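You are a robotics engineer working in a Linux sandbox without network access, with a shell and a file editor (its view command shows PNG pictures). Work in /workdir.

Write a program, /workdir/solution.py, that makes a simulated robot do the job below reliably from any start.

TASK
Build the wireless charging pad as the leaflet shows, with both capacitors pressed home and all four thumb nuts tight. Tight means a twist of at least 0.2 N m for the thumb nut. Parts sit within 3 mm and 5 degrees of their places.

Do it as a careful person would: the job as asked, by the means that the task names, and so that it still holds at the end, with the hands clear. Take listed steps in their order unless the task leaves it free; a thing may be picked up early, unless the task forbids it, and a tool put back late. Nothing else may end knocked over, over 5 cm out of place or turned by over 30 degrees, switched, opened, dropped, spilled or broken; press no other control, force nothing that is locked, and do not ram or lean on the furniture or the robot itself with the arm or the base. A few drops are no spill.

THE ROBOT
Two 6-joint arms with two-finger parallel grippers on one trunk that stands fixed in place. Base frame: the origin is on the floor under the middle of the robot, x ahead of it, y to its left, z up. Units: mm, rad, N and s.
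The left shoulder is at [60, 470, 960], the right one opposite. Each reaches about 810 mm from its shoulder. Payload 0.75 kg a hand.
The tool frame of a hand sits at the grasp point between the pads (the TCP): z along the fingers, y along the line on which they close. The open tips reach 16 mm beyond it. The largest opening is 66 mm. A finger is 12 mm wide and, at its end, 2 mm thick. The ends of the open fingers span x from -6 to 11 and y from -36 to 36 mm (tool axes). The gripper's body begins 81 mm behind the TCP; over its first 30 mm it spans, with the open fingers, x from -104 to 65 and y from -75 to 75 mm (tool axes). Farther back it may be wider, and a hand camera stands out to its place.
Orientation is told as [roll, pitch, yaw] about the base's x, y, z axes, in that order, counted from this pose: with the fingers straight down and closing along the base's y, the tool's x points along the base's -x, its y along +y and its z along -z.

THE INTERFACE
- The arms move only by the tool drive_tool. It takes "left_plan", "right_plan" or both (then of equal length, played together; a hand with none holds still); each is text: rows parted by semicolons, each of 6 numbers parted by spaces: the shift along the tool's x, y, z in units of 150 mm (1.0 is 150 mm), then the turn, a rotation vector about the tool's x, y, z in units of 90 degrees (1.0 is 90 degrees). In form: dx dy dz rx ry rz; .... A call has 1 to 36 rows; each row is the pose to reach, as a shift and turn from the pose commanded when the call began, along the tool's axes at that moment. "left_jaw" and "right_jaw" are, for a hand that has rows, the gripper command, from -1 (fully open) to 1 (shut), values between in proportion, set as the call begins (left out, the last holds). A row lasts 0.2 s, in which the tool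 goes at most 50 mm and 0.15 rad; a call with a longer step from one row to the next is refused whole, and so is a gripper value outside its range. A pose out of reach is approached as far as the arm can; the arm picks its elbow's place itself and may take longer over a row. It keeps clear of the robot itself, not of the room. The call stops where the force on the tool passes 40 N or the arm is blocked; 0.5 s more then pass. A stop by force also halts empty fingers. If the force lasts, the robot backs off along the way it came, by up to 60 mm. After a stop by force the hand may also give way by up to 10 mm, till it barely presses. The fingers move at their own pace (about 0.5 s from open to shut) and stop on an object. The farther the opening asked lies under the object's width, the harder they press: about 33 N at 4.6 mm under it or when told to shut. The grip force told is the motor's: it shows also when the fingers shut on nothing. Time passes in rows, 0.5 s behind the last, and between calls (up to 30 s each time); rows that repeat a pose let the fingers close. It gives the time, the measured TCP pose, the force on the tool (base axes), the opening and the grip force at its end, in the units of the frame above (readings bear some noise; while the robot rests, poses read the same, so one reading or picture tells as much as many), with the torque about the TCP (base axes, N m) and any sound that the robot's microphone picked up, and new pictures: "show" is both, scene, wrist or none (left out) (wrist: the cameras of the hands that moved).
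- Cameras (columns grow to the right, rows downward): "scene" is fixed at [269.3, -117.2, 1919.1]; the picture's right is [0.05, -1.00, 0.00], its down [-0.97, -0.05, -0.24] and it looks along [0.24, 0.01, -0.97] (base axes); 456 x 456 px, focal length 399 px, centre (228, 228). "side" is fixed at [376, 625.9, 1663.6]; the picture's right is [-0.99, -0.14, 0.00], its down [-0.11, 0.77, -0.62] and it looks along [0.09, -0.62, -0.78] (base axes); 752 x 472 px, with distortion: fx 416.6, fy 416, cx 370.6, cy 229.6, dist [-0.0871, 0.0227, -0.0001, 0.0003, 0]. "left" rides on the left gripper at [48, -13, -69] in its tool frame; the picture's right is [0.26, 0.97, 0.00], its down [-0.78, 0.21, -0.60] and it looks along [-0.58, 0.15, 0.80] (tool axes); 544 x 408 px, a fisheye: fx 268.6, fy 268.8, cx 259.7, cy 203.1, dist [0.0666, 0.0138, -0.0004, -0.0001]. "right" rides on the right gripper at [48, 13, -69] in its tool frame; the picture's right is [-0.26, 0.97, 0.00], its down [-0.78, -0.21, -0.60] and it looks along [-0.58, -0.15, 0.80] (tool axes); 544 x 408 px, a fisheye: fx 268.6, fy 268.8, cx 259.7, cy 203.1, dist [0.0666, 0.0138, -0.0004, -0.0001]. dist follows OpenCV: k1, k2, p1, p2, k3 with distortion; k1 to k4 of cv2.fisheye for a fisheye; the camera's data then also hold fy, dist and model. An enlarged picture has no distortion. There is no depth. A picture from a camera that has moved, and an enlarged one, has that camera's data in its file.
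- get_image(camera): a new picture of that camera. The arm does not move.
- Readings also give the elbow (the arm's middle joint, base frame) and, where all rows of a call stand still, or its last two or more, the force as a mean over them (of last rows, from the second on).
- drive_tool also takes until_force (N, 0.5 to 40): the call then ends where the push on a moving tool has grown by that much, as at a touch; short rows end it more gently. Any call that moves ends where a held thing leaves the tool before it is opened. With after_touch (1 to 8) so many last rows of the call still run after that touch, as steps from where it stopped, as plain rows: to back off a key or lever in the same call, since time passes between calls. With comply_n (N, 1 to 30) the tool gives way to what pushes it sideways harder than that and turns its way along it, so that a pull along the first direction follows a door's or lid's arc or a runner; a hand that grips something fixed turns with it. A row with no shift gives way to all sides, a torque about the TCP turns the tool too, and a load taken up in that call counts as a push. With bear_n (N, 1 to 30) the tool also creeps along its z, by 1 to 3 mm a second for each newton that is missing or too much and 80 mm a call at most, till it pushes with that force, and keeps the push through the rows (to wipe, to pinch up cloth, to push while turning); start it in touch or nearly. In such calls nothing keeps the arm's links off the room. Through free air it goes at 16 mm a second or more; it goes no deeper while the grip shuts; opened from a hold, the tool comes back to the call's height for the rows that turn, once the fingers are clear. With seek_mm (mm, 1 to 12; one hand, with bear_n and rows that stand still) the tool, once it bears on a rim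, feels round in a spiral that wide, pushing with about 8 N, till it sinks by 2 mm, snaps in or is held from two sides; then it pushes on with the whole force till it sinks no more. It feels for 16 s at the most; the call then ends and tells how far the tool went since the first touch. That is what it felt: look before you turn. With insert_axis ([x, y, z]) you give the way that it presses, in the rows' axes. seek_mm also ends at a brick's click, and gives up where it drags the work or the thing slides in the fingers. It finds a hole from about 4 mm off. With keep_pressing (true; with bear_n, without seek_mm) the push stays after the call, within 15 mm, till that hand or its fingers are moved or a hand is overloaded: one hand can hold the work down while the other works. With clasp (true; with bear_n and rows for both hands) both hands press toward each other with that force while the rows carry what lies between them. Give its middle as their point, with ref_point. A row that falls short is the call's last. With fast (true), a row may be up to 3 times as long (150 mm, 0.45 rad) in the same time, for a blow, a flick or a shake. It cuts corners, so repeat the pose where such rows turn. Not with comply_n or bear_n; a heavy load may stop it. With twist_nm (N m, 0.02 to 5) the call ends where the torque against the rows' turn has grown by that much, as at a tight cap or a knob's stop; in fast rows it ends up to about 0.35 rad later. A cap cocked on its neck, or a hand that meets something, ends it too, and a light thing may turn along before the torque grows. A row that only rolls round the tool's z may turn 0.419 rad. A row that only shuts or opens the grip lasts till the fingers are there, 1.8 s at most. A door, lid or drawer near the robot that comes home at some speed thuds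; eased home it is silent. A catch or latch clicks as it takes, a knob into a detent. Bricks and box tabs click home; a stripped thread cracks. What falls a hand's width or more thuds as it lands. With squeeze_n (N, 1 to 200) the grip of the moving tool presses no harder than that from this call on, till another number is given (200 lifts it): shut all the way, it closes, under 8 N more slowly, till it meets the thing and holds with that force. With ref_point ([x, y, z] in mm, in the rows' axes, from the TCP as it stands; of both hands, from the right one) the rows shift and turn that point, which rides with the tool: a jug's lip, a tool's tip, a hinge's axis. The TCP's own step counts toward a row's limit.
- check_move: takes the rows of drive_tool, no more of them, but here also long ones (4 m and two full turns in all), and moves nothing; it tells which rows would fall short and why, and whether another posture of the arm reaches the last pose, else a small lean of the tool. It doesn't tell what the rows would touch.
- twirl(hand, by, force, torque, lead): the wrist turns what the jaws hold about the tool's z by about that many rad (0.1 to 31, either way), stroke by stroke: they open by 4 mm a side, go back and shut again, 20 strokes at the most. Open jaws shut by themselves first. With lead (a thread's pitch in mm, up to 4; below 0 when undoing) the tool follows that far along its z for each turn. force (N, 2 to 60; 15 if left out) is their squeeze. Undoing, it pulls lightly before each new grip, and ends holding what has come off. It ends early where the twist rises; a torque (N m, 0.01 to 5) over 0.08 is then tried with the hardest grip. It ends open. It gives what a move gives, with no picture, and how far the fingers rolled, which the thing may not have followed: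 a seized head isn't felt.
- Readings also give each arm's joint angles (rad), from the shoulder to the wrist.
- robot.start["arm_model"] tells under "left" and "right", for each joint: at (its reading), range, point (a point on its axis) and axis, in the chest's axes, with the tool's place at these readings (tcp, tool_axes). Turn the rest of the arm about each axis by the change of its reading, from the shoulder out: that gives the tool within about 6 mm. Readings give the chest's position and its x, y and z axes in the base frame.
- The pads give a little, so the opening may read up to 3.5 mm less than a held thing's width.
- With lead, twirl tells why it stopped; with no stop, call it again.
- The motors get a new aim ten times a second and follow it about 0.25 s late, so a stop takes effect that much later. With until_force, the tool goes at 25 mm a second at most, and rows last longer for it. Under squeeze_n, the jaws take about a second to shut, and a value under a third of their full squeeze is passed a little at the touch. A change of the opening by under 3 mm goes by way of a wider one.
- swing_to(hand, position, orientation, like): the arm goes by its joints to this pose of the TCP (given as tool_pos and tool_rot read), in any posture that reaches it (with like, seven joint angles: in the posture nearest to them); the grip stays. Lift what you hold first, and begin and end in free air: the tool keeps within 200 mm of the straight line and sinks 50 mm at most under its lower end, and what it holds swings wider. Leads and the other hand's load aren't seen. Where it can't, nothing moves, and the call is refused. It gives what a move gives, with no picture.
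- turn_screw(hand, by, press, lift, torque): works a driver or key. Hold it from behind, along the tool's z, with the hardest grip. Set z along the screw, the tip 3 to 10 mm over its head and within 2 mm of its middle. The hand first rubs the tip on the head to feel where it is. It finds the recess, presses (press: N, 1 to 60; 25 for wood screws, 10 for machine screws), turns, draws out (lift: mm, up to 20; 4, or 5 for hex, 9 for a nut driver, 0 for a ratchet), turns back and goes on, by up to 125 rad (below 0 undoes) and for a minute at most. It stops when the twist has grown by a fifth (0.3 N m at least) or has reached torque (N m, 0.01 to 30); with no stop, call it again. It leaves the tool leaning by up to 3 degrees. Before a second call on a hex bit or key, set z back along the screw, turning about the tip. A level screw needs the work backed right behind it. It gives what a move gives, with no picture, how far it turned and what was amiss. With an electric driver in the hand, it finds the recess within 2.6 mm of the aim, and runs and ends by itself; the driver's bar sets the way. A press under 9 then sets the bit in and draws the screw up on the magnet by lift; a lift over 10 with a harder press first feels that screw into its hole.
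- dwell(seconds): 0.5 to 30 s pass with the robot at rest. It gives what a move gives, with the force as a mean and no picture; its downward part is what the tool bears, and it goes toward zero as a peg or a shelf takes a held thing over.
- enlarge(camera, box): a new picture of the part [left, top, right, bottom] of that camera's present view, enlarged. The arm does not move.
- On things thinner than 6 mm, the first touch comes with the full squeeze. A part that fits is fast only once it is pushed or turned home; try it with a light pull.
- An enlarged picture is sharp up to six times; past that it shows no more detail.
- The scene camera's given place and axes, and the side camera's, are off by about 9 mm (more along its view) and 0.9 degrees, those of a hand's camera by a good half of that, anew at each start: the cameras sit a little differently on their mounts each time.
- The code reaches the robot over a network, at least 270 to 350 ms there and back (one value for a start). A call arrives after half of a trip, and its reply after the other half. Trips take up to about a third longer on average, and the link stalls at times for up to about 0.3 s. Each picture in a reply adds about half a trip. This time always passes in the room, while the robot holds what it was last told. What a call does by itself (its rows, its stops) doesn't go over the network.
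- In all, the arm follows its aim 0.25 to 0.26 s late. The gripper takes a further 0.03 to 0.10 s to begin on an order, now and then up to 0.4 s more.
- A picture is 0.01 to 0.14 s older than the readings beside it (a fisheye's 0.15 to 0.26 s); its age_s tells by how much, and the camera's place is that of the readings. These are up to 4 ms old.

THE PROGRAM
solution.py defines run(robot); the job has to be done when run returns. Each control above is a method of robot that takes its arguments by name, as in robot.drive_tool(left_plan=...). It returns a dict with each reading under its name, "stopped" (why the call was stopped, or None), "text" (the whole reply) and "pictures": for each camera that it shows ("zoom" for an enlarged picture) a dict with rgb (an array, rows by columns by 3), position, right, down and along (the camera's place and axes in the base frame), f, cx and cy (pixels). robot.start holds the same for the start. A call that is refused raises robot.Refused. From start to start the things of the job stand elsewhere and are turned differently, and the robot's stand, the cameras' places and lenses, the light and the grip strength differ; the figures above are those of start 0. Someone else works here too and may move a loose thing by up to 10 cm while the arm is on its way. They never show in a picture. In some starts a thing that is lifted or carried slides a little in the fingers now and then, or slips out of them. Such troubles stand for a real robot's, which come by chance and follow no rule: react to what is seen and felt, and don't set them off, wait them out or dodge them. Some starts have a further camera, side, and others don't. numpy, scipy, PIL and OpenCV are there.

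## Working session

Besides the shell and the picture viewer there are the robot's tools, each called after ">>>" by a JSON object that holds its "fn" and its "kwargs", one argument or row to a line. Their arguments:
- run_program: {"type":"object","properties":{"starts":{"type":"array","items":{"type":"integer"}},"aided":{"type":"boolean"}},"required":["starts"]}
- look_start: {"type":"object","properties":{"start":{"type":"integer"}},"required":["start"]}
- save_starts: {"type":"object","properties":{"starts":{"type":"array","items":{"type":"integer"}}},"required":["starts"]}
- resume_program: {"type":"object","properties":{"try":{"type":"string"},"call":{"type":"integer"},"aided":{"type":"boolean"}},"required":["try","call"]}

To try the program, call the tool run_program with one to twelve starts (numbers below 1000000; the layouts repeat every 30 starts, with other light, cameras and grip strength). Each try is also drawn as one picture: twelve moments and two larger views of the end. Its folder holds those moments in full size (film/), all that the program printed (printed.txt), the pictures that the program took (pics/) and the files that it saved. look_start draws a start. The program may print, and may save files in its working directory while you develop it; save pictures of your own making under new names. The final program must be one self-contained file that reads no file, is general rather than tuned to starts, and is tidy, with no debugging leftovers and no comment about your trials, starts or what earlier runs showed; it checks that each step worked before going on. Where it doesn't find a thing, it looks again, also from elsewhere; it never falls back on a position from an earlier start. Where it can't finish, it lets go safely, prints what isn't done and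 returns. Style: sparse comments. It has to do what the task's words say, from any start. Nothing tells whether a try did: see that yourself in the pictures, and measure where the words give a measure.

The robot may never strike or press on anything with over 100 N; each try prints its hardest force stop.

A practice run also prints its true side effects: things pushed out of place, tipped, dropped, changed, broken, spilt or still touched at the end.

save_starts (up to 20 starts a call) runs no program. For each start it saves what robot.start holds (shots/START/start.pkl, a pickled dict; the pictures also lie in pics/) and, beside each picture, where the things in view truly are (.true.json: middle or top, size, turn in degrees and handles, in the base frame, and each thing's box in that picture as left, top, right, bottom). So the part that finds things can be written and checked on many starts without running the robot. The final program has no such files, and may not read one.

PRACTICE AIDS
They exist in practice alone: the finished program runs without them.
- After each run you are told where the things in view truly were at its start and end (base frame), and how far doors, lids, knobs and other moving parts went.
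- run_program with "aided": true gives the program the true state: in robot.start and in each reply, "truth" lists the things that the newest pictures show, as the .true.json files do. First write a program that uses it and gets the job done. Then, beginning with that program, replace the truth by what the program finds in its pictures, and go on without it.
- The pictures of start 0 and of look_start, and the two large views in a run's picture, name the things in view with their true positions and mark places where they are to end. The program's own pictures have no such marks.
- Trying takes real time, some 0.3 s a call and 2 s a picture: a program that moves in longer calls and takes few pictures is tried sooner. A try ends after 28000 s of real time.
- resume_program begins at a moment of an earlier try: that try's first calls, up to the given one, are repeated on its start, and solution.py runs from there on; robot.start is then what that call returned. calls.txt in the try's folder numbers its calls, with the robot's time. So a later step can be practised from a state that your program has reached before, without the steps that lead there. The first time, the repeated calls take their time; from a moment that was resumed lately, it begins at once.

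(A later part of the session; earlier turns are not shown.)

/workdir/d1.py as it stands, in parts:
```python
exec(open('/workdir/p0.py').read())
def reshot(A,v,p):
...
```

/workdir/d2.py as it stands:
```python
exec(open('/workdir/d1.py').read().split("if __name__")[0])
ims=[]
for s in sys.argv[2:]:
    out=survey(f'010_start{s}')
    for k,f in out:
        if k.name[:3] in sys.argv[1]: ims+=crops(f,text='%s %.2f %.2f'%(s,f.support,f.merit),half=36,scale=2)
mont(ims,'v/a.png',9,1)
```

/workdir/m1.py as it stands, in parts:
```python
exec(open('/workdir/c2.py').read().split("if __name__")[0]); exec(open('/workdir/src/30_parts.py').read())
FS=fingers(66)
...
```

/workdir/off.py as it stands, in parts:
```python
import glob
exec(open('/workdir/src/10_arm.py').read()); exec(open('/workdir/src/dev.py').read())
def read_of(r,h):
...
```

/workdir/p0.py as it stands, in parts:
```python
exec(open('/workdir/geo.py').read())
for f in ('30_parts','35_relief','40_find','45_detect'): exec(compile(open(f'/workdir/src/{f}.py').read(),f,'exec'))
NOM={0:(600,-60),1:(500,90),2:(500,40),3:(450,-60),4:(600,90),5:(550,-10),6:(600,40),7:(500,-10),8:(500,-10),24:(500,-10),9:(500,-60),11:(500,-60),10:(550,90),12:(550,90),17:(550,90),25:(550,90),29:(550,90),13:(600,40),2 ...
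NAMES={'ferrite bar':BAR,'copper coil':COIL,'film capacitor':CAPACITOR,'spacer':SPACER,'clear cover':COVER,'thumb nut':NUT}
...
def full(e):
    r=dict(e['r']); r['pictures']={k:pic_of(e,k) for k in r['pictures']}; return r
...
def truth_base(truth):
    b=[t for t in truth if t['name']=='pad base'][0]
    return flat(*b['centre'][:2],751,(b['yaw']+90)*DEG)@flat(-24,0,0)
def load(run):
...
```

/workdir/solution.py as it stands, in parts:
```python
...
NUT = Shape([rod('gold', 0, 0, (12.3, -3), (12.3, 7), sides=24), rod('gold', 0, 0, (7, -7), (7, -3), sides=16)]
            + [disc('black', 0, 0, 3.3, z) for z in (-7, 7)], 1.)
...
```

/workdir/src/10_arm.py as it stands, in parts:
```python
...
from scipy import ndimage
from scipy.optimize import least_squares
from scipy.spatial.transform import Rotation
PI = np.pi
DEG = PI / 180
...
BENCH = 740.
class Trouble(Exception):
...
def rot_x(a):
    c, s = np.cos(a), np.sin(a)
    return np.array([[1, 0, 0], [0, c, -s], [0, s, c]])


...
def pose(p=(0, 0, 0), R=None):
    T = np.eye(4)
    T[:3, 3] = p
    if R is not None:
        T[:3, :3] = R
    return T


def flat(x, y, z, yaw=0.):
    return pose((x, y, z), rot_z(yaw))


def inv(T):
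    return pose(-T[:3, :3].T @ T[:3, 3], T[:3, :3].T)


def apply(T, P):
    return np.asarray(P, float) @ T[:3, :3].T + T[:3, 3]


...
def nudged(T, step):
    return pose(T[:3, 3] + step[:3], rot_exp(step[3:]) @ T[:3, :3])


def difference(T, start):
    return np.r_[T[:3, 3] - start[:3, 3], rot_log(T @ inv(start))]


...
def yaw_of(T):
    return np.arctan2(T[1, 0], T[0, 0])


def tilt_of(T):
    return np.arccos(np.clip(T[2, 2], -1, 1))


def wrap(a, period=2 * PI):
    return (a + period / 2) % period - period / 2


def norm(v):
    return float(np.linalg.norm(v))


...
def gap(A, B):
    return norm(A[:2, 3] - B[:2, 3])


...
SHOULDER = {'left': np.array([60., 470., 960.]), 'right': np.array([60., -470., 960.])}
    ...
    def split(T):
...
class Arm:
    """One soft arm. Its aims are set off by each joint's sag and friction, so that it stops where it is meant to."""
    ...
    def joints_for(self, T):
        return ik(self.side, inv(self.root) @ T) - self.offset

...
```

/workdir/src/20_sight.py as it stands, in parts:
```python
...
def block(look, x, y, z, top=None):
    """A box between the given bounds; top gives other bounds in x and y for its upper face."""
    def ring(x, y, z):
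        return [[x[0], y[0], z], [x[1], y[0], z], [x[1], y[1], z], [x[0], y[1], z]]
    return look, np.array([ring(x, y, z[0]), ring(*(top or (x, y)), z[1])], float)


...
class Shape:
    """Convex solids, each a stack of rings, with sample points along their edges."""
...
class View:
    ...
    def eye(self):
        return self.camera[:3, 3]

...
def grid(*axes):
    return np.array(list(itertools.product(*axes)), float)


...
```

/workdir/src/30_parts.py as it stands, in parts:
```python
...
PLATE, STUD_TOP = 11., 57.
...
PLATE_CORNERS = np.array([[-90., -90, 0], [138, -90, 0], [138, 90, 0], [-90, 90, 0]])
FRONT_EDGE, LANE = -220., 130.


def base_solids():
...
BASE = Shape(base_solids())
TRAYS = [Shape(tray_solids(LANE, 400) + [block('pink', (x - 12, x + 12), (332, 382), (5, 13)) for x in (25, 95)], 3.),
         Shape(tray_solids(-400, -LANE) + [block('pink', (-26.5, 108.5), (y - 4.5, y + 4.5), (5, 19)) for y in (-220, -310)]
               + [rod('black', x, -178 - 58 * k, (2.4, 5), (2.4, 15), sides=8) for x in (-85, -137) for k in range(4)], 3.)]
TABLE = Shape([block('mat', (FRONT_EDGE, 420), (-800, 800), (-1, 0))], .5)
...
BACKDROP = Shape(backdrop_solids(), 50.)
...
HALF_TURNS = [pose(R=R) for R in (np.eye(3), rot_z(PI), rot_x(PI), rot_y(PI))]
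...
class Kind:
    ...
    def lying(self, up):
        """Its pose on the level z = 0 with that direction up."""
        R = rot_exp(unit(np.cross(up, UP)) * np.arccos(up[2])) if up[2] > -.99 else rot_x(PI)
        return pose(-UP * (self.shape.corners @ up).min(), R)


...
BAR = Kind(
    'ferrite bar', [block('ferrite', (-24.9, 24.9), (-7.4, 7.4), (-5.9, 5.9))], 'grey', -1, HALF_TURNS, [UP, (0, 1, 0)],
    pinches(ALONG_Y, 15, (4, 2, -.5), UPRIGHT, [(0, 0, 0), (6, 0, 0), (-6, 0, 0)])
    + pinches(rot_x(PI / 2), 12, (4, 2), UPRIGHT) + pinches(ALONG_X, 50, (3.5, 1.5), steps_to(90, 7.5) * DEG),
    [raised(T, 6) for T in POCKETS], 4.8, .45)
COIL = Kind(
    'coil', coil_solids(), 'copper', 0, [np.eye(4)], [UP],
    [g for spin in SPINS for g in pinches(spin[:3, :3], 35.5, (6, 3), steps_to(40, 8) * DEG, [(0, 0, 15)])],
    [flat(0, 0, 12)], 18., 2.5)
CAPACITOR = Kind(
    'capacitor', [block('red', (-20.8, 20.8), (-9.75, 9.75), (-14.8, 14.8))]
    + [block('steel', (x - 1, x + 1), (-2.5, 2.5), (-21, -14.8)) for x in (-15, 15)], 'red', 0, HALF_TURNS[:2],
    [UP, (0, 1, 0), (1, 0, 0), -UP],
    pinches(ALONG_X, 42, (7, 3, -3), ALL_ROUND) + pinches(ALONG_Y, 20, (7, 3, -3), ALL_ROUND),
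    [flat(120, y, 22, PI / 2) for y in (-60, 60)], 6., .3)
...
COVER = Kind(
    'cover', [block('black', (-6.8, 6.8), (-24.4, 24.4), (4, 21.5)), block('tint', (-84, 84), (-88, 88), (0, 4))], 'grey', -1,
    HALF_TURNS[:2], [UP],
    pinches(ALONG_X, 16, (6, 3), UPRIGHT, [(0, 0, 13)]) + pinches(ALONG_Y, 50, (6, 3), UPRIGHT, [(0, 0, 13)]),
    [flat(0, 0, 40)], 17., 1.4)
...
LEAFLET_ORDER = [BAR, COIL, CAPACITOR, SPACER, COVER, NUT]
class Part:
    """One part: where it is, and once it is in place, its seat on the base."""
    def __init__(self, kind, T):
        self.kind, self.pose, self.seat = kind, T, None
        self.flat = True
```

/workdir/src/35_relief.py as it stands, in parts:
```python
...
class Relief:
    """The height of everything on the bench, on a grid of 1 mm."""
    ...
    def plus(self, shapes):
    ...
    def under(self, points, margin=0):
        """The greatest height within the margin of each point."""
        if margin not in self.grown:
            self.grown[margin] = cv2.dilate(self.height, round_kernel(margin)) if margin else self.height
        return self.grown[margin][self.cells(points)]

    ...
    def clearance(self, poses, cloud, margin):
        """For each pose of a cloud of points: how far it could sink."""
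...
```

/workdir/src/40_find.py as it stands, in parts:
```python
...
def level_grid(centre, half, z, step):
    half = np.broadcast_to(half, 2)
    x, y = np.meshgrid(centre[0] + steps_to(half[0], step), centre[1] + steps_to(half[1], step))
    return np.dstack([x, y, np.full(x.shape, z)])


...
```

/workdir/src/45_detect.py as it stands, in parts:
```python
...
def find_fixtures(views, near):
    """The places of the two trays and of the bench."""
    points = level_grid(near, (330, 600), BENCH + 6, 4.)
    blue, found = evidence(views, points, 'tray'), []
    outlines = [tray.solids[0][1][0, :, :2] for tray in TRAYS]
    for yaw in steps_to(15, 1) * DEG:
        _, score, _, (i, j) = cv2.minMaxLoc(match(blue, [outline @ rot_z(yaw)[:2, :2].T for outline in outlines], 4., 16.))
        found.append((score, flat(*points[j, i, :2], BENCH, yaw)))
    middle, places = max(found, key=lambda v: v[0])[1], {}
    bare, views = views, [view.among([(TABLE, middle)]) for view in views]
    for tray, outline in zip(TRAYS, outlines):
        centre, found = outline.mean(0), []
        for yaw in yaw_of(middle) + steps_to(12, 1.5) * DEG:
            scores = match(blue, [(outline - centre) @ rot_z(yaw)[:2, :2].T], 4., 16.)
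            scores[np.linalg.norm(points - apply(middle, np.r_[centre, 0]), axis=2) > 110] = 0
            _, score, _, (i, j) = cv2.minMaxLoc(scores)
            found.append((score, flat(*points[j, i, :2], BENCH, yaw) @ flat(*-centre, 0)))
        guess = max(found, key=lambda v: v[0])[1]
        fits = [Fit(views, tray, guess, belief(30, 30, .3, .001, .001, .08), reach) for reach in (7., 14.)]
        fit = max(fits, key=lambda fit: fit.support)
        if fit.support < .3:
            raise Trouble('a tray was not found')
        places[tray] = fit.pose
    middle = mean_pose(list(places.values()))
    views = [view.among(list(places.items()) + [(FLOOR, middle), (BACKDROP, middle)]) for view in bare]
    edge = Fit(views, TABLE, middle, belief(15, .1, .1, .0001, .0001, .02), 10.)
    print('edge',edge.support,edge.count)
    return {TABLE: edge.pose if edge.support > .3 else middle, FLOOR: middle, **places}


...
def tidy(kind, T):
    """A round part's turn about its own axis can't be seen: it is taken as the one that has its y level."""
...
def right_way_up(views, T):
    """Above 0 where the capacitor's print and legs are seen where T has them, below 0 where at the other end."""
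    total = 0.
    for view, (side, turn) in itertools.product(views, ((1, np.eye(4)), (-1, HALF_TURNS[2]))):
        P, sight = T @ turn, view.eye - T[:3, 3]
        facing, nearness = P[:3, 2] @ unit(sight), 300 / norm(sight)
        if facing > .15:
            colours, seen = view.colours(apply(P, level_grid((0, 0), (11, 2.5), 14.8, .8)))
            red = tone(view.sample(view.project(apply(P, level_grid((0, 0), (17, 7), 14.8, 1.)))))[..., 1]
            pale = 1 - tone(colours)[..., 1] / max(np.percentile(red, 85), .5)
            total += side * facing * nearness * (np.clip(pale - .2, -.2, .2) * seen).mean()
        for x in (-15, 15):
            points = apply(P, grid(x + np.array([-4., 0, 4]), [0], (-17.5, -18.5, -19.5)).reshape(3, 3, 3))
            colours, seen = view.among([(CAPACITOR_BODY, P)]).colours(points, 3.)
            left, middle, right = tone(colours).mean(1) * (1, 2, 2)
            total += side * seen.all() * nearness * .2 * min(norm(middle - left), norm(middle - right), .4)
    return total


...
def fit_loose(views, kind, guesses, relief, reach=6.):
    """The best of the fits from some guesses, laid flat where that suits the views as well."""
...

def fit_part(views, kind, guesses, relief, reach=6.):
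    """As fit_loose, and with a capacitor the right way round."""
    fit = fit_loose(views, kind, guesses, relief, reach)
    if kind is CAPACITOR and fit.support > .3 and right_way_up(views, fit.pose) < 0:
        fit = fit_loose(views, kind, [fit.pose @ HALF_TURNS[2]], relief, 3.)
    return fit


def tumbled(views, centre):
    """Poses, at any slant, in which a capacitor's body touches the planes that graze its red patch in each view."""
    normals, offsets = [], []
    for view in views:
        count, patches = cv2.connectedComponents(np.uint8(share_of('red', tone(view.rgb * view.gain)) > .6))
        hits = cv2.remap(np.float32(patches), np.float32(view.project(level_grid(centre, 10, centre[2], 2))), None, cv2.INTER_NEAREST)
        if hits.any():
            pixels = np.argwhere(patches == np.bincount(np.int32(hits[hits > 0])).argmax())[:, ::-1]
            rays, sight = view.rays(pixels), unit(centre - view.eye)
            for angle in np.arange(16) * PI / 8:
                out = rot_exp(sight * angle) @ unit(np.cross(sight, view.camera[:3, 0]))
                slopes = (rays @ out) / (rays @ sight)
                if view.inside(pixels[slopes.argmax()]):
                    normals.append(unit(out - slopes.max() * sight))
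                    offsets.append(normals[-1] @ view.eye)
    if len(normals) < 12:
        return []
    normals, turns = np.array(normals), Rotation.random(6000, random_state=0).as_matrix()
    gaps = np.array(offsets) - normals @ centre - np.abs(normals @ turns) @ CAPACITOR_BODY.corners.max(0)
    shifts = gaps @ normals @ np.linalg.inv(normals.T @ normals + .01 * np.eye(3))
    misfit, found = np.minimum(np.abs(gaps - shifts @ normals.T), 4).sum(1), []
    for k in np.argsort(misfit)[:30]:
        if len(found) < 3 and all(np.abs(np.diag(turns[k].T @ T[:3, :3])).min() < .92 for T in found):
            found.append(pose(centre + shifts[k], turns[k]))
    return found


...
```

```bash
cd /workdir && export OMP_NUM_THREADS=1 && python3 - <<'EOF'
s=open('src/45_detect.py').read()
s=s.replace("    print('edge',edge.support,edge.count)\n","").replace("edge.support > .3","edge.support > .15")
s=s.replace("        for x in (-15, 15):\n            points = apply(P, grid(x","        for x in (-15, 15) if abs(facing) < .6 else ():\n            points = apply(P, grid(x")
s=s.replace("min(norm(middle - left), norm(middle - right), .4)","min(norm(middle - left), norm(middle - right), norm(middle - (left + right) / 2), .4)")
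a=s.index('def fit_part'); b=s.index('def tumbled')
s=s[:a]+'''def fit_part(views, kind, guesses, relief, reach=6.):
    """As fit_loose, and with a capacitor the right way round."""
    fit = fit_loose(views, kind, guesses, relief, reach)
    if kind is CAPACITOR and fit.merit > .3:
        both = [fit, fit_loose(views, kind, [fit.pose @ HALF_TURNS[2]], relief, 3.)]
        fit = max(both, key=lambda fit: fit.support + 2 * right_way_up(views, fit.pose))
    return fit


'''+s[b:]
open('src/45_detect.py','w').write(s)
EOF
cat > src/50_plan.py <<'EOF'


# ---------------------------------------------------------------- planning grasps

NEVER = 1000.
REGRASP = 3.5
# The jaws' gap on each side of a part, the margin kept round them, and what it costs to work so tightly.
TIGHTNESS = [(9., 4, 0.), (5., 2, .4), (2.5, 1, 1.3)]


def span(low, high, spacing):
    return np.linspace(low, high, int(np.ceil((high - low) / spacing)) + 1)


def skin(x, y, z, spacing):
    """Points on the surface of a box."""
    points = grid(span(*x, spacing), span(*y, spacing), span(*z, spacing))
    return points[(np.isin(points[:, 0], x) | np.isin(points[:, 1], y) | (np.isin(points[:, 2], z) & (z[0] < z[1])))]


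def finger_points(levels, spacing):
    """Points round one finger at some levels along it; y counts from its pad."""
    z = (-75, -55, -45, -25, 16)
    bounds = [np.interp(levels, z, v) for v in ((-22, -28, -28, -16, -1.5), (28, 36, 36, 17, 9), (4, 4, 4, 2, 0), (30, 31, 31, 20, 2))]
    return np.vstack([skin((x0, x1), (y0, y1), (h, h), spacing) for h, x0, x1, y0, y1 in zip(levels, *bounds)])


TIP = finger_points([16, 13.5, 11, 8, 4, 0, -4, -8], 3.5)
KNUCKLE = finger_points(span(-75, -13, 7), 7.)
PALM = np.vstack([skin((-37, 32), (-77, 77), (-110, -73), 12.), skin((26, 65), (-26, 26), (-95, -67), 12.),
                  skin((-116, -66), (-28, 28), (-135, -88), 12.)])


def both_sides(points, opening):
    return np.vstack([(points + (0, opening / 2, 0)) * (1, side, 1) for side in (-1, 1)])


def hand_points(opening):
    return np.vstack([both_sides(np.vstack([TIP, KNUCKLE]), opening), PALM])


def strain(arm, tools):
    """How awkward it is for the arm to work in each pose."""
    q = arm.joints_for(tools)
    lean, cant = np.arccos(np.clip(-tools[..., 2, 2], -1, 1)), np.abs(tools[..., 2, 1])
    cost = 3 * np.maximum(1.9 - 2 * q[..., 2], 0) ** 2 + (lean / .7) ** 2 + (cant / .2) ** 2 + .05 * q[..., 5] ** 2 + .3 * q[..., 3] ** 2
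    can = ((q[..., 2] > .45) & (q[..., 2] < 2.6) & (np.abs(q[..., 3]) < 1.6) & (q[..., 4] > .35) & (q[..., 4] < 2.05)
           & (np.abs(q[..., 5]) < 2.8) & (lean < .9) & (cant < .5))
    return np.where(can, cost, NEVER)


def crowding(relief, tools, widths):
    """For the hand in each pose, round a thing of that width: the cost of the room it has, and the gap its jaws may have."""
    cost, gaps = np.full(len(tools), NEVER), np.zeros(len(tools))
    clear = relief.clearance(tools, PALM, 8) > 4
    for width in np.unique(widths):
        for gap_, margin, price in TIGHTNESS:
            some, opening = np.flatnonzero(clear & (widths == width) & (cost == NEVER)), min(width + 2 * gap_, 66)
            sweep = np.vstack([both_sides(TIP[TIP[:, 1] < 1], w) for w in span(width, opening, 8)[:-1]] + [both_sides(TIP, opening)])
            some = some[relief.clearance(tools[some], sweep, margin) > .6]
            some = some[relief.clearance(tools[some], both_sides(KNUCKLE, opening), 4) > 2]
            cost[some], gaps[some] = price, gap_
    return cost, gaps


class Ways:
    """For each of some places of a part, each arm and each grasp: the best way to hold it there, and its cost."""

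    def __init__(self, arms, relief, kind, places, grasps=None, widths=None):
        grasps, widths = (kind.grasps, kind.widths) if grasps is None else (grasps, widths)
        self.arms, self.grasps, self.widths = arms, grasps, widths
        self.places = np.array(places).reshape(-1, 1, 4, 4) @ kind.turns
        shape = (len(places), len(arms), len(grasps))
        self.cost, self.turn, self.gap = np.full(shape, NEVER), np.zeros(shape, int), np.zeros(shape)
        where = np.argwhere(np.einsum('ptk,gk->ptg', self.places[:, :, 2, :3], grasps[:, :3, 2]) < -.6)
        tools = self.places[where[:, 0], where[:, 1]] @ grasps[where[:, 2]]
        strains = np.array([strain(arm, tools) for arm in arms]).reshape(len(arms), -1)
        some = strains.min(0) < NEVER
        where, strains = where[some], strains[:, some]
        room, gaps = crowding(relief, tools[some], widths[where[:, 2]])
        for k, total in enumerate(np.minimum(strains + room, NEVER)):
            order = np.argsort(-total)
            at = where[order, 0], k, where[order, 2]
            self.cost[at], self.turn[at], self.gap[at] = total[order], where[order, 1], gaps[order]

    def hold(self, place, arm, grasp):
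        at = place, arm, grasp
        T = self.places[place, self.turn[at]]
        return Hold(self.arms[arm], T, T @ self.grasps[grasp], self.widths[grasp], self.gap[at])


class Hold:
    """A part's pose with the tool's pose on it."""

    def __init__(self, arm, part, tool, width, gap_):
        self.arm, self.part, self.tool, self.width = arm, part, tool, width
        self.opening = min(width + 2 * gap_, 66.)


def parking_places(relief, fixed, kind, costs, count):
    """Level, free places to set a part down on, with what each costs. Each function in costs picks so many spots."""
    points = level_grid(relief.origin + (300, 720), (240, 520), 0., 6.).reshape(-1, 3)
    points[:, 2] = relief.under(points)
    room = relief.room(points)
    some = (room > 13) & (np.abs(fixed.under(points) - points[:, 2]) < .1) & (fixed.under(points - (22, 0, 0)) > BENCH - 1)
    points, tight = points[some], np.clip(1.5 - room[some] / 26, 0, 1)
    places, prices = [], []
    for cost in costs:
        price = cost(points) + tight
        for _ in range(count):
            spot = points[price.argmin()]
            if price.min() >= NEVER:
                break
            price[np.linalg.norm(points - spot, axis=1) < 30] = NEVER
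            for up in kind.rests[:3] if kind in (BAR, CAPACITOR) else kind.rests[:1]:
                yaws = [0] if kind.round else np.arange(0, 180 if kind is BAR or (up[2] and kind is not COIL) else 360, 15) * DEG
                places += [flat(*spot, yaw) @ kind.lying(up) for yaw in yaws]
                prices += [1. * (kind is CAPACITOR and up[1] == 0)] * len(yaws)
    places, body = np.array(places).reshape(-1, 4, 4), kind.shape.points[::3]
    points = body @ places[:, :3, :3].transpose(0, 2, 1) + places[:, None, :3, 3]
    foot = points[..., 2].min(1, initial=NEVER)[:, None]
    free = ((relief.under(points, 6) < foot + .5) & (relief.under(points) > foot - .5)).all(1)
    return places[free], np.array(prices)[free]


def stretch(arm, points, easy=520.):
    return (np.maximum(np.linalg.norm(points[:, :2] - SHOULDER[arm.side][:2], axis=1) - easy, 0) / 110) ** 2


def plan_routes(kind, picks, seats, stops, prices):
    """The cost of bringing each part to each seat, by way of up to three stops, and the first carry of each route."""
    grasp_cost = np.tile(kind.costs, len(seats.arms))
    goal = seats.cost.reshape(len(seats.cost), -1).T
    onward, first_stop = goal, np.full(goal.shape, -1)
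    if stops is not None and len(prices):
        there = stops.cost.reshape(len(prices), -1)
        for _ in range(3):
            from_stop = (there[:, :, None] + (grasp_cost[:, None] + onward)).min(1) + REGRASP + prices[:, None]
            via = there[:, :, None] + from_stop[:, None]
            onward, first_stop = np.minimum(goal, via.min(0)), np.where(via.min(0) < goal, via.argmin(0), -1)
    totals = np.array([(pick.cost[0].ravel() + grasp_cost)[:, None] + onward for pick in picks])

    def carry(part, seat):
        way = totals[part, :, seat].argmin()
        stop, by = first_stop[way, seat], np.unravel_index(way, seats.cost.shape[1:])
        return picks[part].hold(0, *by), (seats.hold(seat, *by) if stop < 0 else stops.hold(stop, *by)), stop < 0

    return np.minimum(totals.min(1), NEVER), carry
EOF
cat > src/55_bench.py <<'EOF'


# ---------------------------------------------------------------- what is where

class Bench:
    def __init__(self):
        self.base, self.fixtures, self.parts = None, {}, []

    def move_base(self, T):
        self.base = T
        for part in self.parts:
            if part.seat is not None:
                part.pose = T @ part.seat

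    def loose(self, kind=None):
        return [part for part in self.parts if part.seat is None and kind in (None, part.kind)]

    def free_seats(self, kind):
        taken = [part.seat for part in self.parts if part.kind is kind and part.seat is not None]
        return [seat for seat in kind.seats if all(gap(seat, other) > 1 for other in taken)]

    def shapes(self, *without):
        """All that is known, as (shape, pose), but for the given parts or shapes."""
        known = [(shape, T) for shape, T in [*self.fixtures.items(), (BASE, self.base)] if shape not in without and T is not None]
        return known + [(part.kind.shape, part.pose) for part in self.parts if part not in without]

    def relief(self, *without):
        return Relief(self.fixtures[TABLE][:3, 3]).plus(self.shapes(*without))

    def surfaces(self):
        """The relief of what parts may be set down on."""
        return self.relief(BACKDROP, *[part for part in self.parts if part.seat is None or part.kind is not COVER])

    def lane_to(self, goal):
        """The shapes that the base's plate sweeps on its way to the goal."""
        plate = Shape([block('plate', (-90, 138), (-90, 90), (0, 1))], 100.)
        return [(plate, nudged(self.base, t * difference(goal, self.base))) for t in np.linspace(0, 1, 12)]

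    def work_place(self):
        """Where both arms best reach the base: at the front of the lane between the trays."""
        table = self.fixtures[TABLE]
        yaw = np.round(wrap(yaw_of(self.base) - yaw_of(table)) / (PI / 2)) * PI / 2
        corners = apply(flat(0, 0, 0, yaw), PLATE_CORNERS)
        rims = [apply(inv(table) @ self.fixtures[tray], tray.corners)[:, 1] for tray in TRAYS]
        low, high = rims[1].max() - corners[:, 1].min() + 9, rims[0].min() - corners[:, 1].max() - 9
        origin = apply(inv(table), (WORK_X, 0, BENCH))
        x = max(origin[0], FRONT_EDGE - corners[:, 0].min() - OVERHANG)
        return table @ flat(x, min(max(origin[1], low), high), PLATE, yaw)

    def next_carry(self, arms, kind):
        """The next part to take, how to hold it where it is and where it goes, and the seat if it goes to one."""
        parts, seats, relief = self.loose(kind), self.free_seats(kind), self.relief()
        picks = [self.ways_to_take(arms, part) for part in parts]
        goals = Ways(arms, relief, kind, [self.base @ seat for seat in seats])
        costs, carry = plan_routes(kind, picks, goals, None, None)
        if costs[linear_sum_assignment(costs)].max() > 2 * REGRASP:
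            spots = [lambda p: sum(stretch(arm, p) for arm in arms)]
            if kind in (BAR, CAPACITOR):
                spots += [lambda p, arm=arm: stretch(arm, p, 380.) + np.abs(p[:, 1] - self.base[1, 3]) / 300 for arm in arms]
            places, prices = parking_places(relief, self.surfaces(), kind, spots, 4)
            costs, carry = plan_routes(kind, picks, goals, Ways(arms, relief, kind, places), prices)
        part, seat = min(zip(*linear_sum_assignment(costs)), key=lambda pair: costs[pair])
        self.costs = costs[linear_sum_assignment(costs)]
        if costs[part, seat] >= NEVER:
            return parts[part], None, None, None
        take, leave, seated = carry(part, seat)
        return parts[part], take, leave, seats[seat] if seated else None

    def ways_to_take(self, arms, part):
        ways = Ways(arms, self.relief(part), part.kind, [part.pose])
        for tool in part.misses:
            tools = ways.places[0, ways.turn[0]] @ part.kind.grasps
            ways.cost[0] += 1.5 * (np.abs(tools[..., :3, :3] - tool[:3, :3]).max((-1, -2)) < .2)
        return ways

    def carry_aside(self, arms, part, keep_free=()):
        """How to take a part and set it down on a free spot nearby."""
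        pick, relief = self.ways_to_take(arms, part), self.relief().plus(keep_free)
        spots = [lambda p, arm=arm: stretch(arm, p) + np.linalg.norm(p - part.pose[:3, 3], axis=1) / 250 for arm in arms]
        places, prices = parking_places(relief, self.surfaces(), part.kind, spots, 3)
        stops = Ways(arms, relief, part.kind, places)
        upset = 1 - np.abs(places[:, 2, 2])
        total = pick.cost + part.kind.costs + stops.cost + (prices + 3 * upset)[:, None, None]
        if total.min(initial=NEVER) >= NEVER:
            return None, None
        stop, *by = np.unravel_index(total.argmin(), total.shape)
        return pick.hold(0, *by), stops.hold(stop, *by)

    def in_the_way(self, lane, margin):
        relief = Relief(self.fixtures[TABLE][:3, 3]).plus(lane)
        return [part for part in self.loose() if relief.under(apply(part.pose, part.kind.shape.points), margin).max() > BENCH]
EOF
python3 - <<'EOF'
s=open('/workdir/src/10_arm.py').read()
s=s.replace("from scipy.optimize import least_squares","from scipy.optimize import least_squares, linear_sum_assignment")
open('/workdir/src/10_arm.py','w').write(s)
s=open('/workdir/src/30_parts.py').read()
s=s.replace("        self.flat = True\n","        self.flat, self.misses = True, []\n")
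s=s.replace("FRONT_EDGE, LANE = -220., 130.\n","FRONT_EDGE, LANE = -220., 130.\nWORK_X, OVERHANG = 390., 30.\n")
open('/workdir/src/30_parts.py','w').write(s)
s=open('/workdir/p0.py').read()
s=s.replace("'45_detect')","'45_detect','50_plan','55_bench')")
open('/workdir/p0.py','w').write(s)
EOF
cat > pl.py <<'EOF'
exec(open('/workdir/p0.py').read())
KN={k.name:k for k in LEAFLET_ORDER}
def ideal_arms():
    A=[]
    for s in SHOULDER:
        a=Arm.__new__(Arm); a.side=s; a.root=np.eye(4); a.offset=np.zeros(6); A.append(a)
    return A
def world(n):
    b=Bench(); f=f'v/world{n}.pkl'
    if os.path.exists(f):
        w=pickle.load(open(f,'rb')); t=w['fixtures'][0]; b.base=w['base']
        b.fixtures={TABLE:t,TRAYS[0]:w['fixtures'][1],TRAYS[1]:w['fixtures'][2],BACKDROP:t}
        b.parts=[Part(KN[k],T) for k,T,_ in w['parts']]; return b
    import json
    things={}
    for f in glob.glob(f'shots/{n}/pics/*.true.json'):
        for t in json.load(open(f))['things']: things[(t['name'],*t['centre'])]=t
    things=list(things.values()); t=flat(*NOM[n],740); b.base=truth_base(things); b.fixtures={s:t for s in [TABLE,BACKDROP]+TRAYS}
    for t in things:
        k=NAMES.get(t['name'])
        if k:
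            yaw=(t['yaw']+(90 if k in (COIL,COVER) else 0))*DEG; T=flat(*t['centre'],0 if k.round else yaw)
            if t['tilt']>45: T=T@pose(R=rot_x(PI/2))
            b.parts.append(Part(k,T@pose(-(k.shape.corners.min(0)+k.shape.corners.max(0))/2)))
    return b
def desc(h):
    q=h.arm.joints_for(h.tool); return '%s(%.0f,%.0f) l%.0f q%.2f g%.0f'%(h.arm.side[0],*h.part[:2,3],np.arccos(-h.tool[2,2])/DEG,q[2],(h.opening-h.width)/2)
def sim(n,verbose=True):
    b=world(n); A=ideal_arms(); goal=b.work_place(); lane=b.lane_to(goal); t0=time.time(); moves=0; msg=''
    for p in b.in_the_way(lane,6):
        take,leave=b.carry_aside(A,p,lane)
        if take is None: msg+=' STUCK %s'%p.kind.name; continue
        if verbose: print('  aside',p.kind.name,desc(take),'->',desc(leave))
        p.pose=tidy(p.kind,leave.part); moves+=1
    b.move_base(goal); msg+=' aside %d'%moves
    for kind in LEAFLET_ORDER:
        m=0; worst=0; lowq=9
        while b.loose(kind) and b.free_seats(kind) and m<14:
            p,take,leave,seat=b.next_carry(A,kind); m+=1
            if take is None: msg+=' NOWAY %s(%.0f,%.0f)'%(kind.name,*p.pose[:2,3]); b.parts.remove(p); continue
            if verbose: print('  ',kind.name,desc(take),'->',desc(leave),'seat' if seat is not None else 'tilt %.0f'%(tilt_of(leave.part)/DEG),b.costs.round(1))
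            p.pose,p.seat=tidy(kind,leave.part),seat; lowq=min([lowq]+[h.arm.joints_for(h.tool)[2] for h in (take,leave)])
            if seat is not None: p.pose=b.base@seat
        msg+=' | %s %d q%.2f'%(kind.name[:4],m,lowq)
    print(n,NOM[n],'goal (%.0f,%.0f)'%tuple(goal[:2,3]),msg,'%.0fs'%(time.time()-t0))
if __name__=='__main__':
    for s in sys.argv[1:]: sim(int(s),len(sys.argv)==2)
EOF
(python3 d1.py 0 6 9 11 13 15 > v/o1.txt &  python3 d1.py 16 22 24 25 26 28 > v/o2.txt; wait); cat v/o1.txt v/o2.txt | grep -e capa | cut -c1-150;  python3 pl.py 28
```

```text
   capaci 2  | 0.88 1.60 1.6 0/2 top0.41 | 0.80 1.48 1.0 0/0 top0.37
   capaci 2  | 0.89 1.66 1.1 0/0 top0.45 | 0.78 1.51 1.1 90/90 top0.02
   capaci 2  | 0.81 1.54 1.6 90/90 top0.24 | 0.74 1.48 3.5 0/0 top0.39
   capaci 2  | 0.83 1.66 1.3 90/90 top0.06 | 0.86 1.55 1.5 T 16/16 top0.37
   capaci 2  | 0.84 1.60 0.8 T 4/3 top0.42 | 0.66 1.36 2.2 T 75/75 top0.16
   capaci 2  | 0.76 1.59 6.6 90/90 top0.01 | 0.83 1.51 2.7 0/0 top0.38
   capaci 2  | 0.85 1.47 1.9 0/3 top0.37 | 0.73 1.43 2.4 0/2 top0.46
   capaci 2  | 0.79 1.57 2.6 90/90 top0.13 | 0.83 1.57 2.5 90/90 top0.19
   capaci 2  | 0.95 1.69 4.2 0/0 top0.26 | 0.87 1.34 2.9 T 10/11 top0.35
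   capaci 2  | 0.96 1.67 0.5 0/0 top0.35 | 0.84 1.51 1.0 T 32/33 top0.23
   capaci 2  | 0.64 1.33 3.8 0/0 top0.42 | 0.52 1.07 3.4 T 91/81 top0.10
   capaci 2  | 0.69 1.39 0.3 0/0 top0.31 | 0.60 1.13 6.9 T 119/65 top-0.00
  aside thumb nut l(422,162) l0 q1.32 g9 -> l(481,331) l0 q1.48 g9
  aside spacer l(456,10) l18 q0.90 g9 -> l(517,259) l18 q1.51 g9
   ferrite bar l(553,429) l0 q1.22 g9 -> l(440,106) l0 q1.02 g9 seat [0.1 0.3 7.6 1.5 4.4 0.4]
   ferrite bar l(527,544) l0 q1.34 g9 -> l(400,35) l0 q0.84 g9 seat [0.3 7.6 1.5 4.4 0.4]
   ferrite bar l(457,278) l0 q1.50 g5 -> l(400,82) l0 q1.08 g9 seat [7.6 1.5 4.4 0.4]
   ferrite bar l(625,542) l18 q1.08 g9 -> l(482,35) l18 q0.90 g9 seat [7.6 1.5 4.4]
   ferrite bar l(425,501) l0 q1.84 g8 -> l(475,385) l0 q1.58 g8 tilt 0 [7.6 4.4]
   ferrite bar l(475,385) l12 q1.43 g9 -> l(481,82) l12 q0.78 g9 seat [8.  0.7]
   ferrite bar l(744,530) l38 q0.78 g5 -> l(475,415) l38 q1.00 g8 tilt 0 [7.7]
   ferrite bar l(475,415) l12 q1.47 g9 -> l(441,12) l12 q0.78 g9 seat [0.8]
   coil l(615,312) l8 q0.85 g9 -> l(441,59) l8 q0.94 g9 seat [0.2]
   capacitor l(673,208) l38 q0.77 g9 -> l(560,119) l37 q0.87 g9 seat [ 2.7 13.8]
   capacitor l(762,301) l44 q0.53 g9 -> l(475,415) l15 q1.46 g9 tilt 90 [13.8]
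   capacitor l(475,415) l45 q1.00 g9 -> l(561,-1) l45 q0.50 g9 seat [6.4]
   spacer r(425,-305) l6 q1.78 g9 -> r(371,-16) l6 q0.99 g9 seat [2.2 0.1 0.  1.2]
   spacer l(517,259) l6 q1.28 g9 -> l(510,133) l6 q0.91 g9 seat [2.2 0.1 1.2]
   spacer r(394,-126) l24 q1.66 g9 -> r(511,-15) l24 q0.80 g9 seat [2.2 1.2]
   spacer r(400,-178) l36 q1.03 g9 -> r(370,132) l36 q0.81 g9 seat [2.2]
   cover r(643,-175) l42 q1.00 g8 -> r(441,59) l42 q0.60 g8 seat [4.4]
   thumb nut l(481,331) l8 q1.61 g9 -> l(510,133) l7 q0.93 g9 seat [1.2 0.2 2.2 0.1]
   thumb nut r(458,-191) l8 q1.33 g9 -> r(371,-16) l8 q1.01 g9 seat [1.2 0.2 2.2]
   thumb nut r(561,-365) l22 q1.54 g9 -> r(511,-15) l23 q0.74 g9 seat [1.2 2.3]
   thumb nut r(405,-264) l38 q1.00 g9 -> r(370,132) l38 q0.83 g9 seat [2.3]
28 (600, 90) goal (441,59)  aside 2 | ferr 8 q0.78 | coil 1 q0.85 | capa 3 q0.50 | spac 4 q0.80 | cove 1 q0.60 | thum 4 q0.74 11s
```

```bash
cd /workdir && export OMP_NUM_THREADS=1 && (python3 pl.py $(seq 0 14) > v/o1.txt 2>&1 &  python3 pl.py $(seq 15 29) > v/o2.txt 2>&1; wait); cat v/o1.txt v/o2.txt | cut -c1-220
```

```text
0 (600, -60) goal (435,-29)  aside 3 | ferr 7 q0.65 | coil 1 q0.80 | capa 3 q0.68 | spac 4 q0.81 | cove 1 q0.92 | thum 4 q0.82 11s
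1 (500, 90) goal (390,59)  aside 3 | ferr 6 q0.87 | coil 1 q1.00 | capa 2 q0.71 | spac 4 q0.82 | cove 1 q0.81 | thum 1 q1.00 5s
2 (500, 40) goal (390,9)  aside 2 | ferr 8 q0.56 | coil 1 q0.92 | capa 3 q0.85 | spac 4 q0.86 | cove 1 q0.85 | thum 1 q1.27 12s
3 (450, -60) goal (390,-29)  aside 0 | ferr 7 q0.76 | coil 1 q0.90 | capa 3 q0.78 | spac 4 q0.86 | cove 1 q0.92 | thum 1 q1.29 14s
4 (600, 90) goal (440,59)  aside 2 | ferr 6 q0.74 | coil 1 q0.85 | capa 2 q0.47 | spac 4 q0.80 | cove 1 q0.59 | thum 1 q1.01 5s
5 (550, -10) goal (390,0)  aside 2 | ferr 6 q0.65 | coil 1 q0.87 | capa 3 q0.62 | spac 4 q0.82 | cove 1 q0.83 | thum 1 q1.31 6s
6 (600, 40) goal (434,-0)  aside 4 NOWAY ferrite bar(760,336) | ferr 8 q0.67 | coil 1 q0.88 | capa 4 q0.81 | spac 4 q0.83 | cove 1 q0.82 NOWAY thumb nut(464,-376) | thum 4 q0.88 15s
7 (500, -10) goal (390,0)  aside 0 | ferr 6 q0.65 | coil 1 q0.87 | capa 3 q0.80 | spac 4 q0.86 | cove 1 q0.91 | thum 1 q1.31 5s
8 (500, -10) goal (390,0)  aside 4 | ferr 6 q0.65 | coil 1 q0.87 | capa 3 q0.70 | spac 4 q0.86 | cove 1 q0.91 | thum 1 q1.31 6s
9 (500, -60) goal (390,-32)  aside 2 | ferr 7 q0.78 | coil 1 q0.88 | capa 4 q0.76 | spac 4 q0.88 | cove 1 q0.94 | thum 4 q0.84 13s
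10 (550, 90) goal (390,59)  aside 2 | ferr 6 q0.70 | coil 1 q0.99 | capa 2 q0.46 | spac 4 q0.82 | cove 1 q0.74 | thum 1 q1.01 4s
11 (500, -60) goal (390,-26)  aside 2 | ferr 8 q0.65 | coil 1 q0.92 | capa 3 q0.63 | spac 4 q0.82 | cove 1 q0.90 | thum 4 q0.83 12s
12 (550, 90) goal (390,59)  aside 2 | ferr 6 q0.65 | coil 1 q0.99 | capa 2 q0.56 | spac 4 q0.82 | cove 1 q0.62 | thum 1 q1.01 5s
13 (600, 40) goal (441,8)  aside 3 | ferr 7 q0.46 | coil 1 q0.88 | capa 4 q0.76 | spac 4 q0.66 | cove 1 q0.83 | thum 4 q0.73 15s
14 (500, 90) goal (390,59)  aside 2 | ferr 6 q0.84 | coil 1 q1.00 | capa 2 q0.68 | spac 4 q0.65 | cove 1 q0.81 | thum 1 q1.01 5s
15 (500, 90) goal (390,62)  aside 2 | ferr 7 q0.81 | coil 1 q1.03 | capa 2 q1.20 | spac 4 q0.84 | cove 1 q0.79 | thum 4 q0.79 10s
16 (500, 90) goal (390,56)  aside 2 | ferr 7 q0.60 | coil 1 q0.98 | capa 2 q0.57 | spac 4 q0.92 | cove 1 q0.83 | thum 4 q0.66 9s
17 (550, 90) goal (390,59)  aside 1 | ferr 6 q0.83 | coil 1 q0.99 | capa 2 q0.71 | spac 4 q0.81 | cove 1 q0.74 | thum 1 q1.01 4s
18 (500, 40) goal (390,9)  aside 3 | ferr 6 q0.72 | coil 1 q0.92 | capa 3 q0.85 | spac 4 q0.76 | cove 1 q0.85 | thum 1 q1.27 6s
19 (500, 40) goal (390,9)  aside 5 | ferr 6 q0.72 | coil 1 q0.92 | capa 3 q0.81 | spac 4 q0.74 | cove 1 q0.85 | thum 1 q1.35 8s
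20 (500, 90) goal (390,59)  aside 1 | ferr 6 q0.83 | coil 1 q1.00 | capa 2 q0.60 | spac 4 q0.82 | cove 1 q0.81 | thum 1 q0.95 4s
21 (600, 40) goal (440,9)  aside 1 | ferr 6 q0.45 | coil 1 q0.91 NOWAY capacitor(765,354) | capa 2 q0.77 | spac 4 q0.69 | cove 1 q0.83 | thum 1 q1.10 6s
22 (550, 40) goal (391,10)  aside 1 | ferr 7 q0.72 | coil 1 q0.93 | capa 5 q0.66 | spac 4 q0.82 | cove 1 q0.85 | thum 4 q0.82 13s
23 (500, -110) goal (390,-79)  aside 2 | ferr 7 q0.66 | coil 1 q0.79 | capa 2 q0.63 | spac 4 q0.85 | cove 1 q1.10 | thum 1 q0.95 8s
24 (500, -10) goal (390,-0)  aside 2 | ferr 6 q0.59 | coil 1 q0.87 | capa 3 q0.81 | spac 4 q0.90 | cove 1 q0.91 | thum 4 q0.83 6s
25 (550, 90) goal (390,59)  aside 3 | ferr 7 q0.76 | coil 1 q1.00 | capa 2 q0.60 | spac 4 q0.83 | cove 1 q0.77 | thum 4 q0.81 9s
26 (600, 90) goal (445,57)  aside 3 NOWAY ferrite bar(770,528) | ferr 6 q0.75 | coil 1 q0.98 | capa 3 q0.45 | spac 5 q0.79 | cove 1 q0.58 | thum 4 q0.71 12s
27 (500, 40) goal (390,9)  aside 1 | ferr 6 q0.72 | coil 1 q0.92 | capa 3 q0.67 | spac 4 q0.80 | cove 1 q0.85 | thum 1 q1.27 6s
28 (600, 90) goal (441,59)  aside 2 | ferr 8 q0.78 | coil 1 q0.85 | capa 3 q0.50 | spac 4 q0.80 | cove 1 q0.60 | thum 4 q0.74 13s
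29 (550, 90) goal (390,59)  aside 0 | ferr 6 q0.53 | coil 1 q0.99 | capa 2 q0.50 | spac 4 q0.58 | cove 1 q0.62 | thum 1 q1.01 4s
```

```bash
cd /workdir && export OMP_NUM_THREADS=1 && python3 - <<'EOF'
s=open('src/55_bench.py').read()
a=s.index('    def ways_to_take'); b=s.index('    def carry_aside')
s=s[:a]+'''    def ways_to_take(self, arms, part):
        """The jaws may also close on a light part askew, and turn it as they do."""
        skews = np.array([0, -8, 8, -16, 16] if part.kind in (BAR, CAPACITOR) else [0])
        ways = Ways(arms, self.relief(part), part.kind, [nudged(part.pose, np.r_[0, 0, 0, 0, 0, a * DEG]) for a in skews])
        ways.cost += np.where((ways.gap < 4) & (skews[:, None, None] != 0), NEVER, np.abs(skews[:, None, None]) * .22)
        for tool in part.misses:
            tools = ways.places[0, ways.turn] @ part.kind.grasps
            ways.cost += 1.5 * (np.abs(tools[..., :3, :3] - tool[:3, :3]).max((-1, -2)) < .2)
        return ways

'''+s[b:]
s=s.replace("total = pick.cost + part","total = pick.cost.min(0) + part").replace("return pick.hold(0, *by), stops.hold(stop, *by)","return pick.best(*by), stops.hold(stop, *by)")
open('src/55_bench.py','w').write(s)
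s=open('src/50_plan.py').read()
s=s.replace("(pick.cost[0].ravel() +","(pick.cost.min(0).ravel() +").replace("picks[part].hold(0, *by)","picks[part].best(*by)")
s=s.replace('''

class Hold:''','''
    def best(self, arm, grasp):
        return self.hold(self.cost[:, arm, grasp].argmin(), arm, grasp)


class Hold:''')
open('src/50_plan.py','w').write(s)
EOF
python3 pl.py 6 26 21; cat > t.py <<'EOF'
exec(open('/workdir/pl.py').read().split("if __name__")[0])
b=world(6); A=ideal_arms()
for p in b.loose(NUT):
    w=b.ways_to_take(A,p); print(p.pose[:3,3],tilt_of(p.pose)/DEG,w.cost.min(),apply(inv(b.fixtures[TRAYS[1]]),p.pose[:3,3]))
EOF
python3 t.py; python3 d2.py thu 6 16 13 >/dev/null
```

```text
6 (600, 40) goal (434,-0)  aside 4 | ferr 9 q0.48 | coil 1 q0.88 | capa 4 q0.81 | spac 4 q0.83 | cove 1 q0.82 NOWAY thumb nut(464,-376) | thum 4 q0.88 16s
26 (600, 90) goal (445,57)  aside 3 NOWAY ferrite bar(770,528) | ferr 6 q0.75 | coil 1 q0.98 | capa 3 q0.45 | spac 5 q0.79 | cove 1 q0.58 | thum 4 q0.71 12s
21 (600, 40) goal (440,9)  aside 1 | ferr 6 q0.45 | coil 1 q0.91 | capa 3 q0.49 | spac 4 q0.69 | cove 1 q0.83 | thum 1 q1.10 7s
[ 414.25 -206.69  747.04] 0.01168133354429445 0.007013988539355081 [-184.83 -227.83    7.11]
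[397.24 -38.91 747.03] 0.03292758631610403 0.03652112674949555 [-198.34  -59.74    7.1 ]
[ 463.7  -376.23  757.88] 179.97883863351595 6.076260686083436e-05 [-138.92 -398.36   17.95]
[ 394.92 -277.3   746.95] 0.026573912186790873 5.1473080041716475e-06 [-205.62 -298.03    7.02]
```

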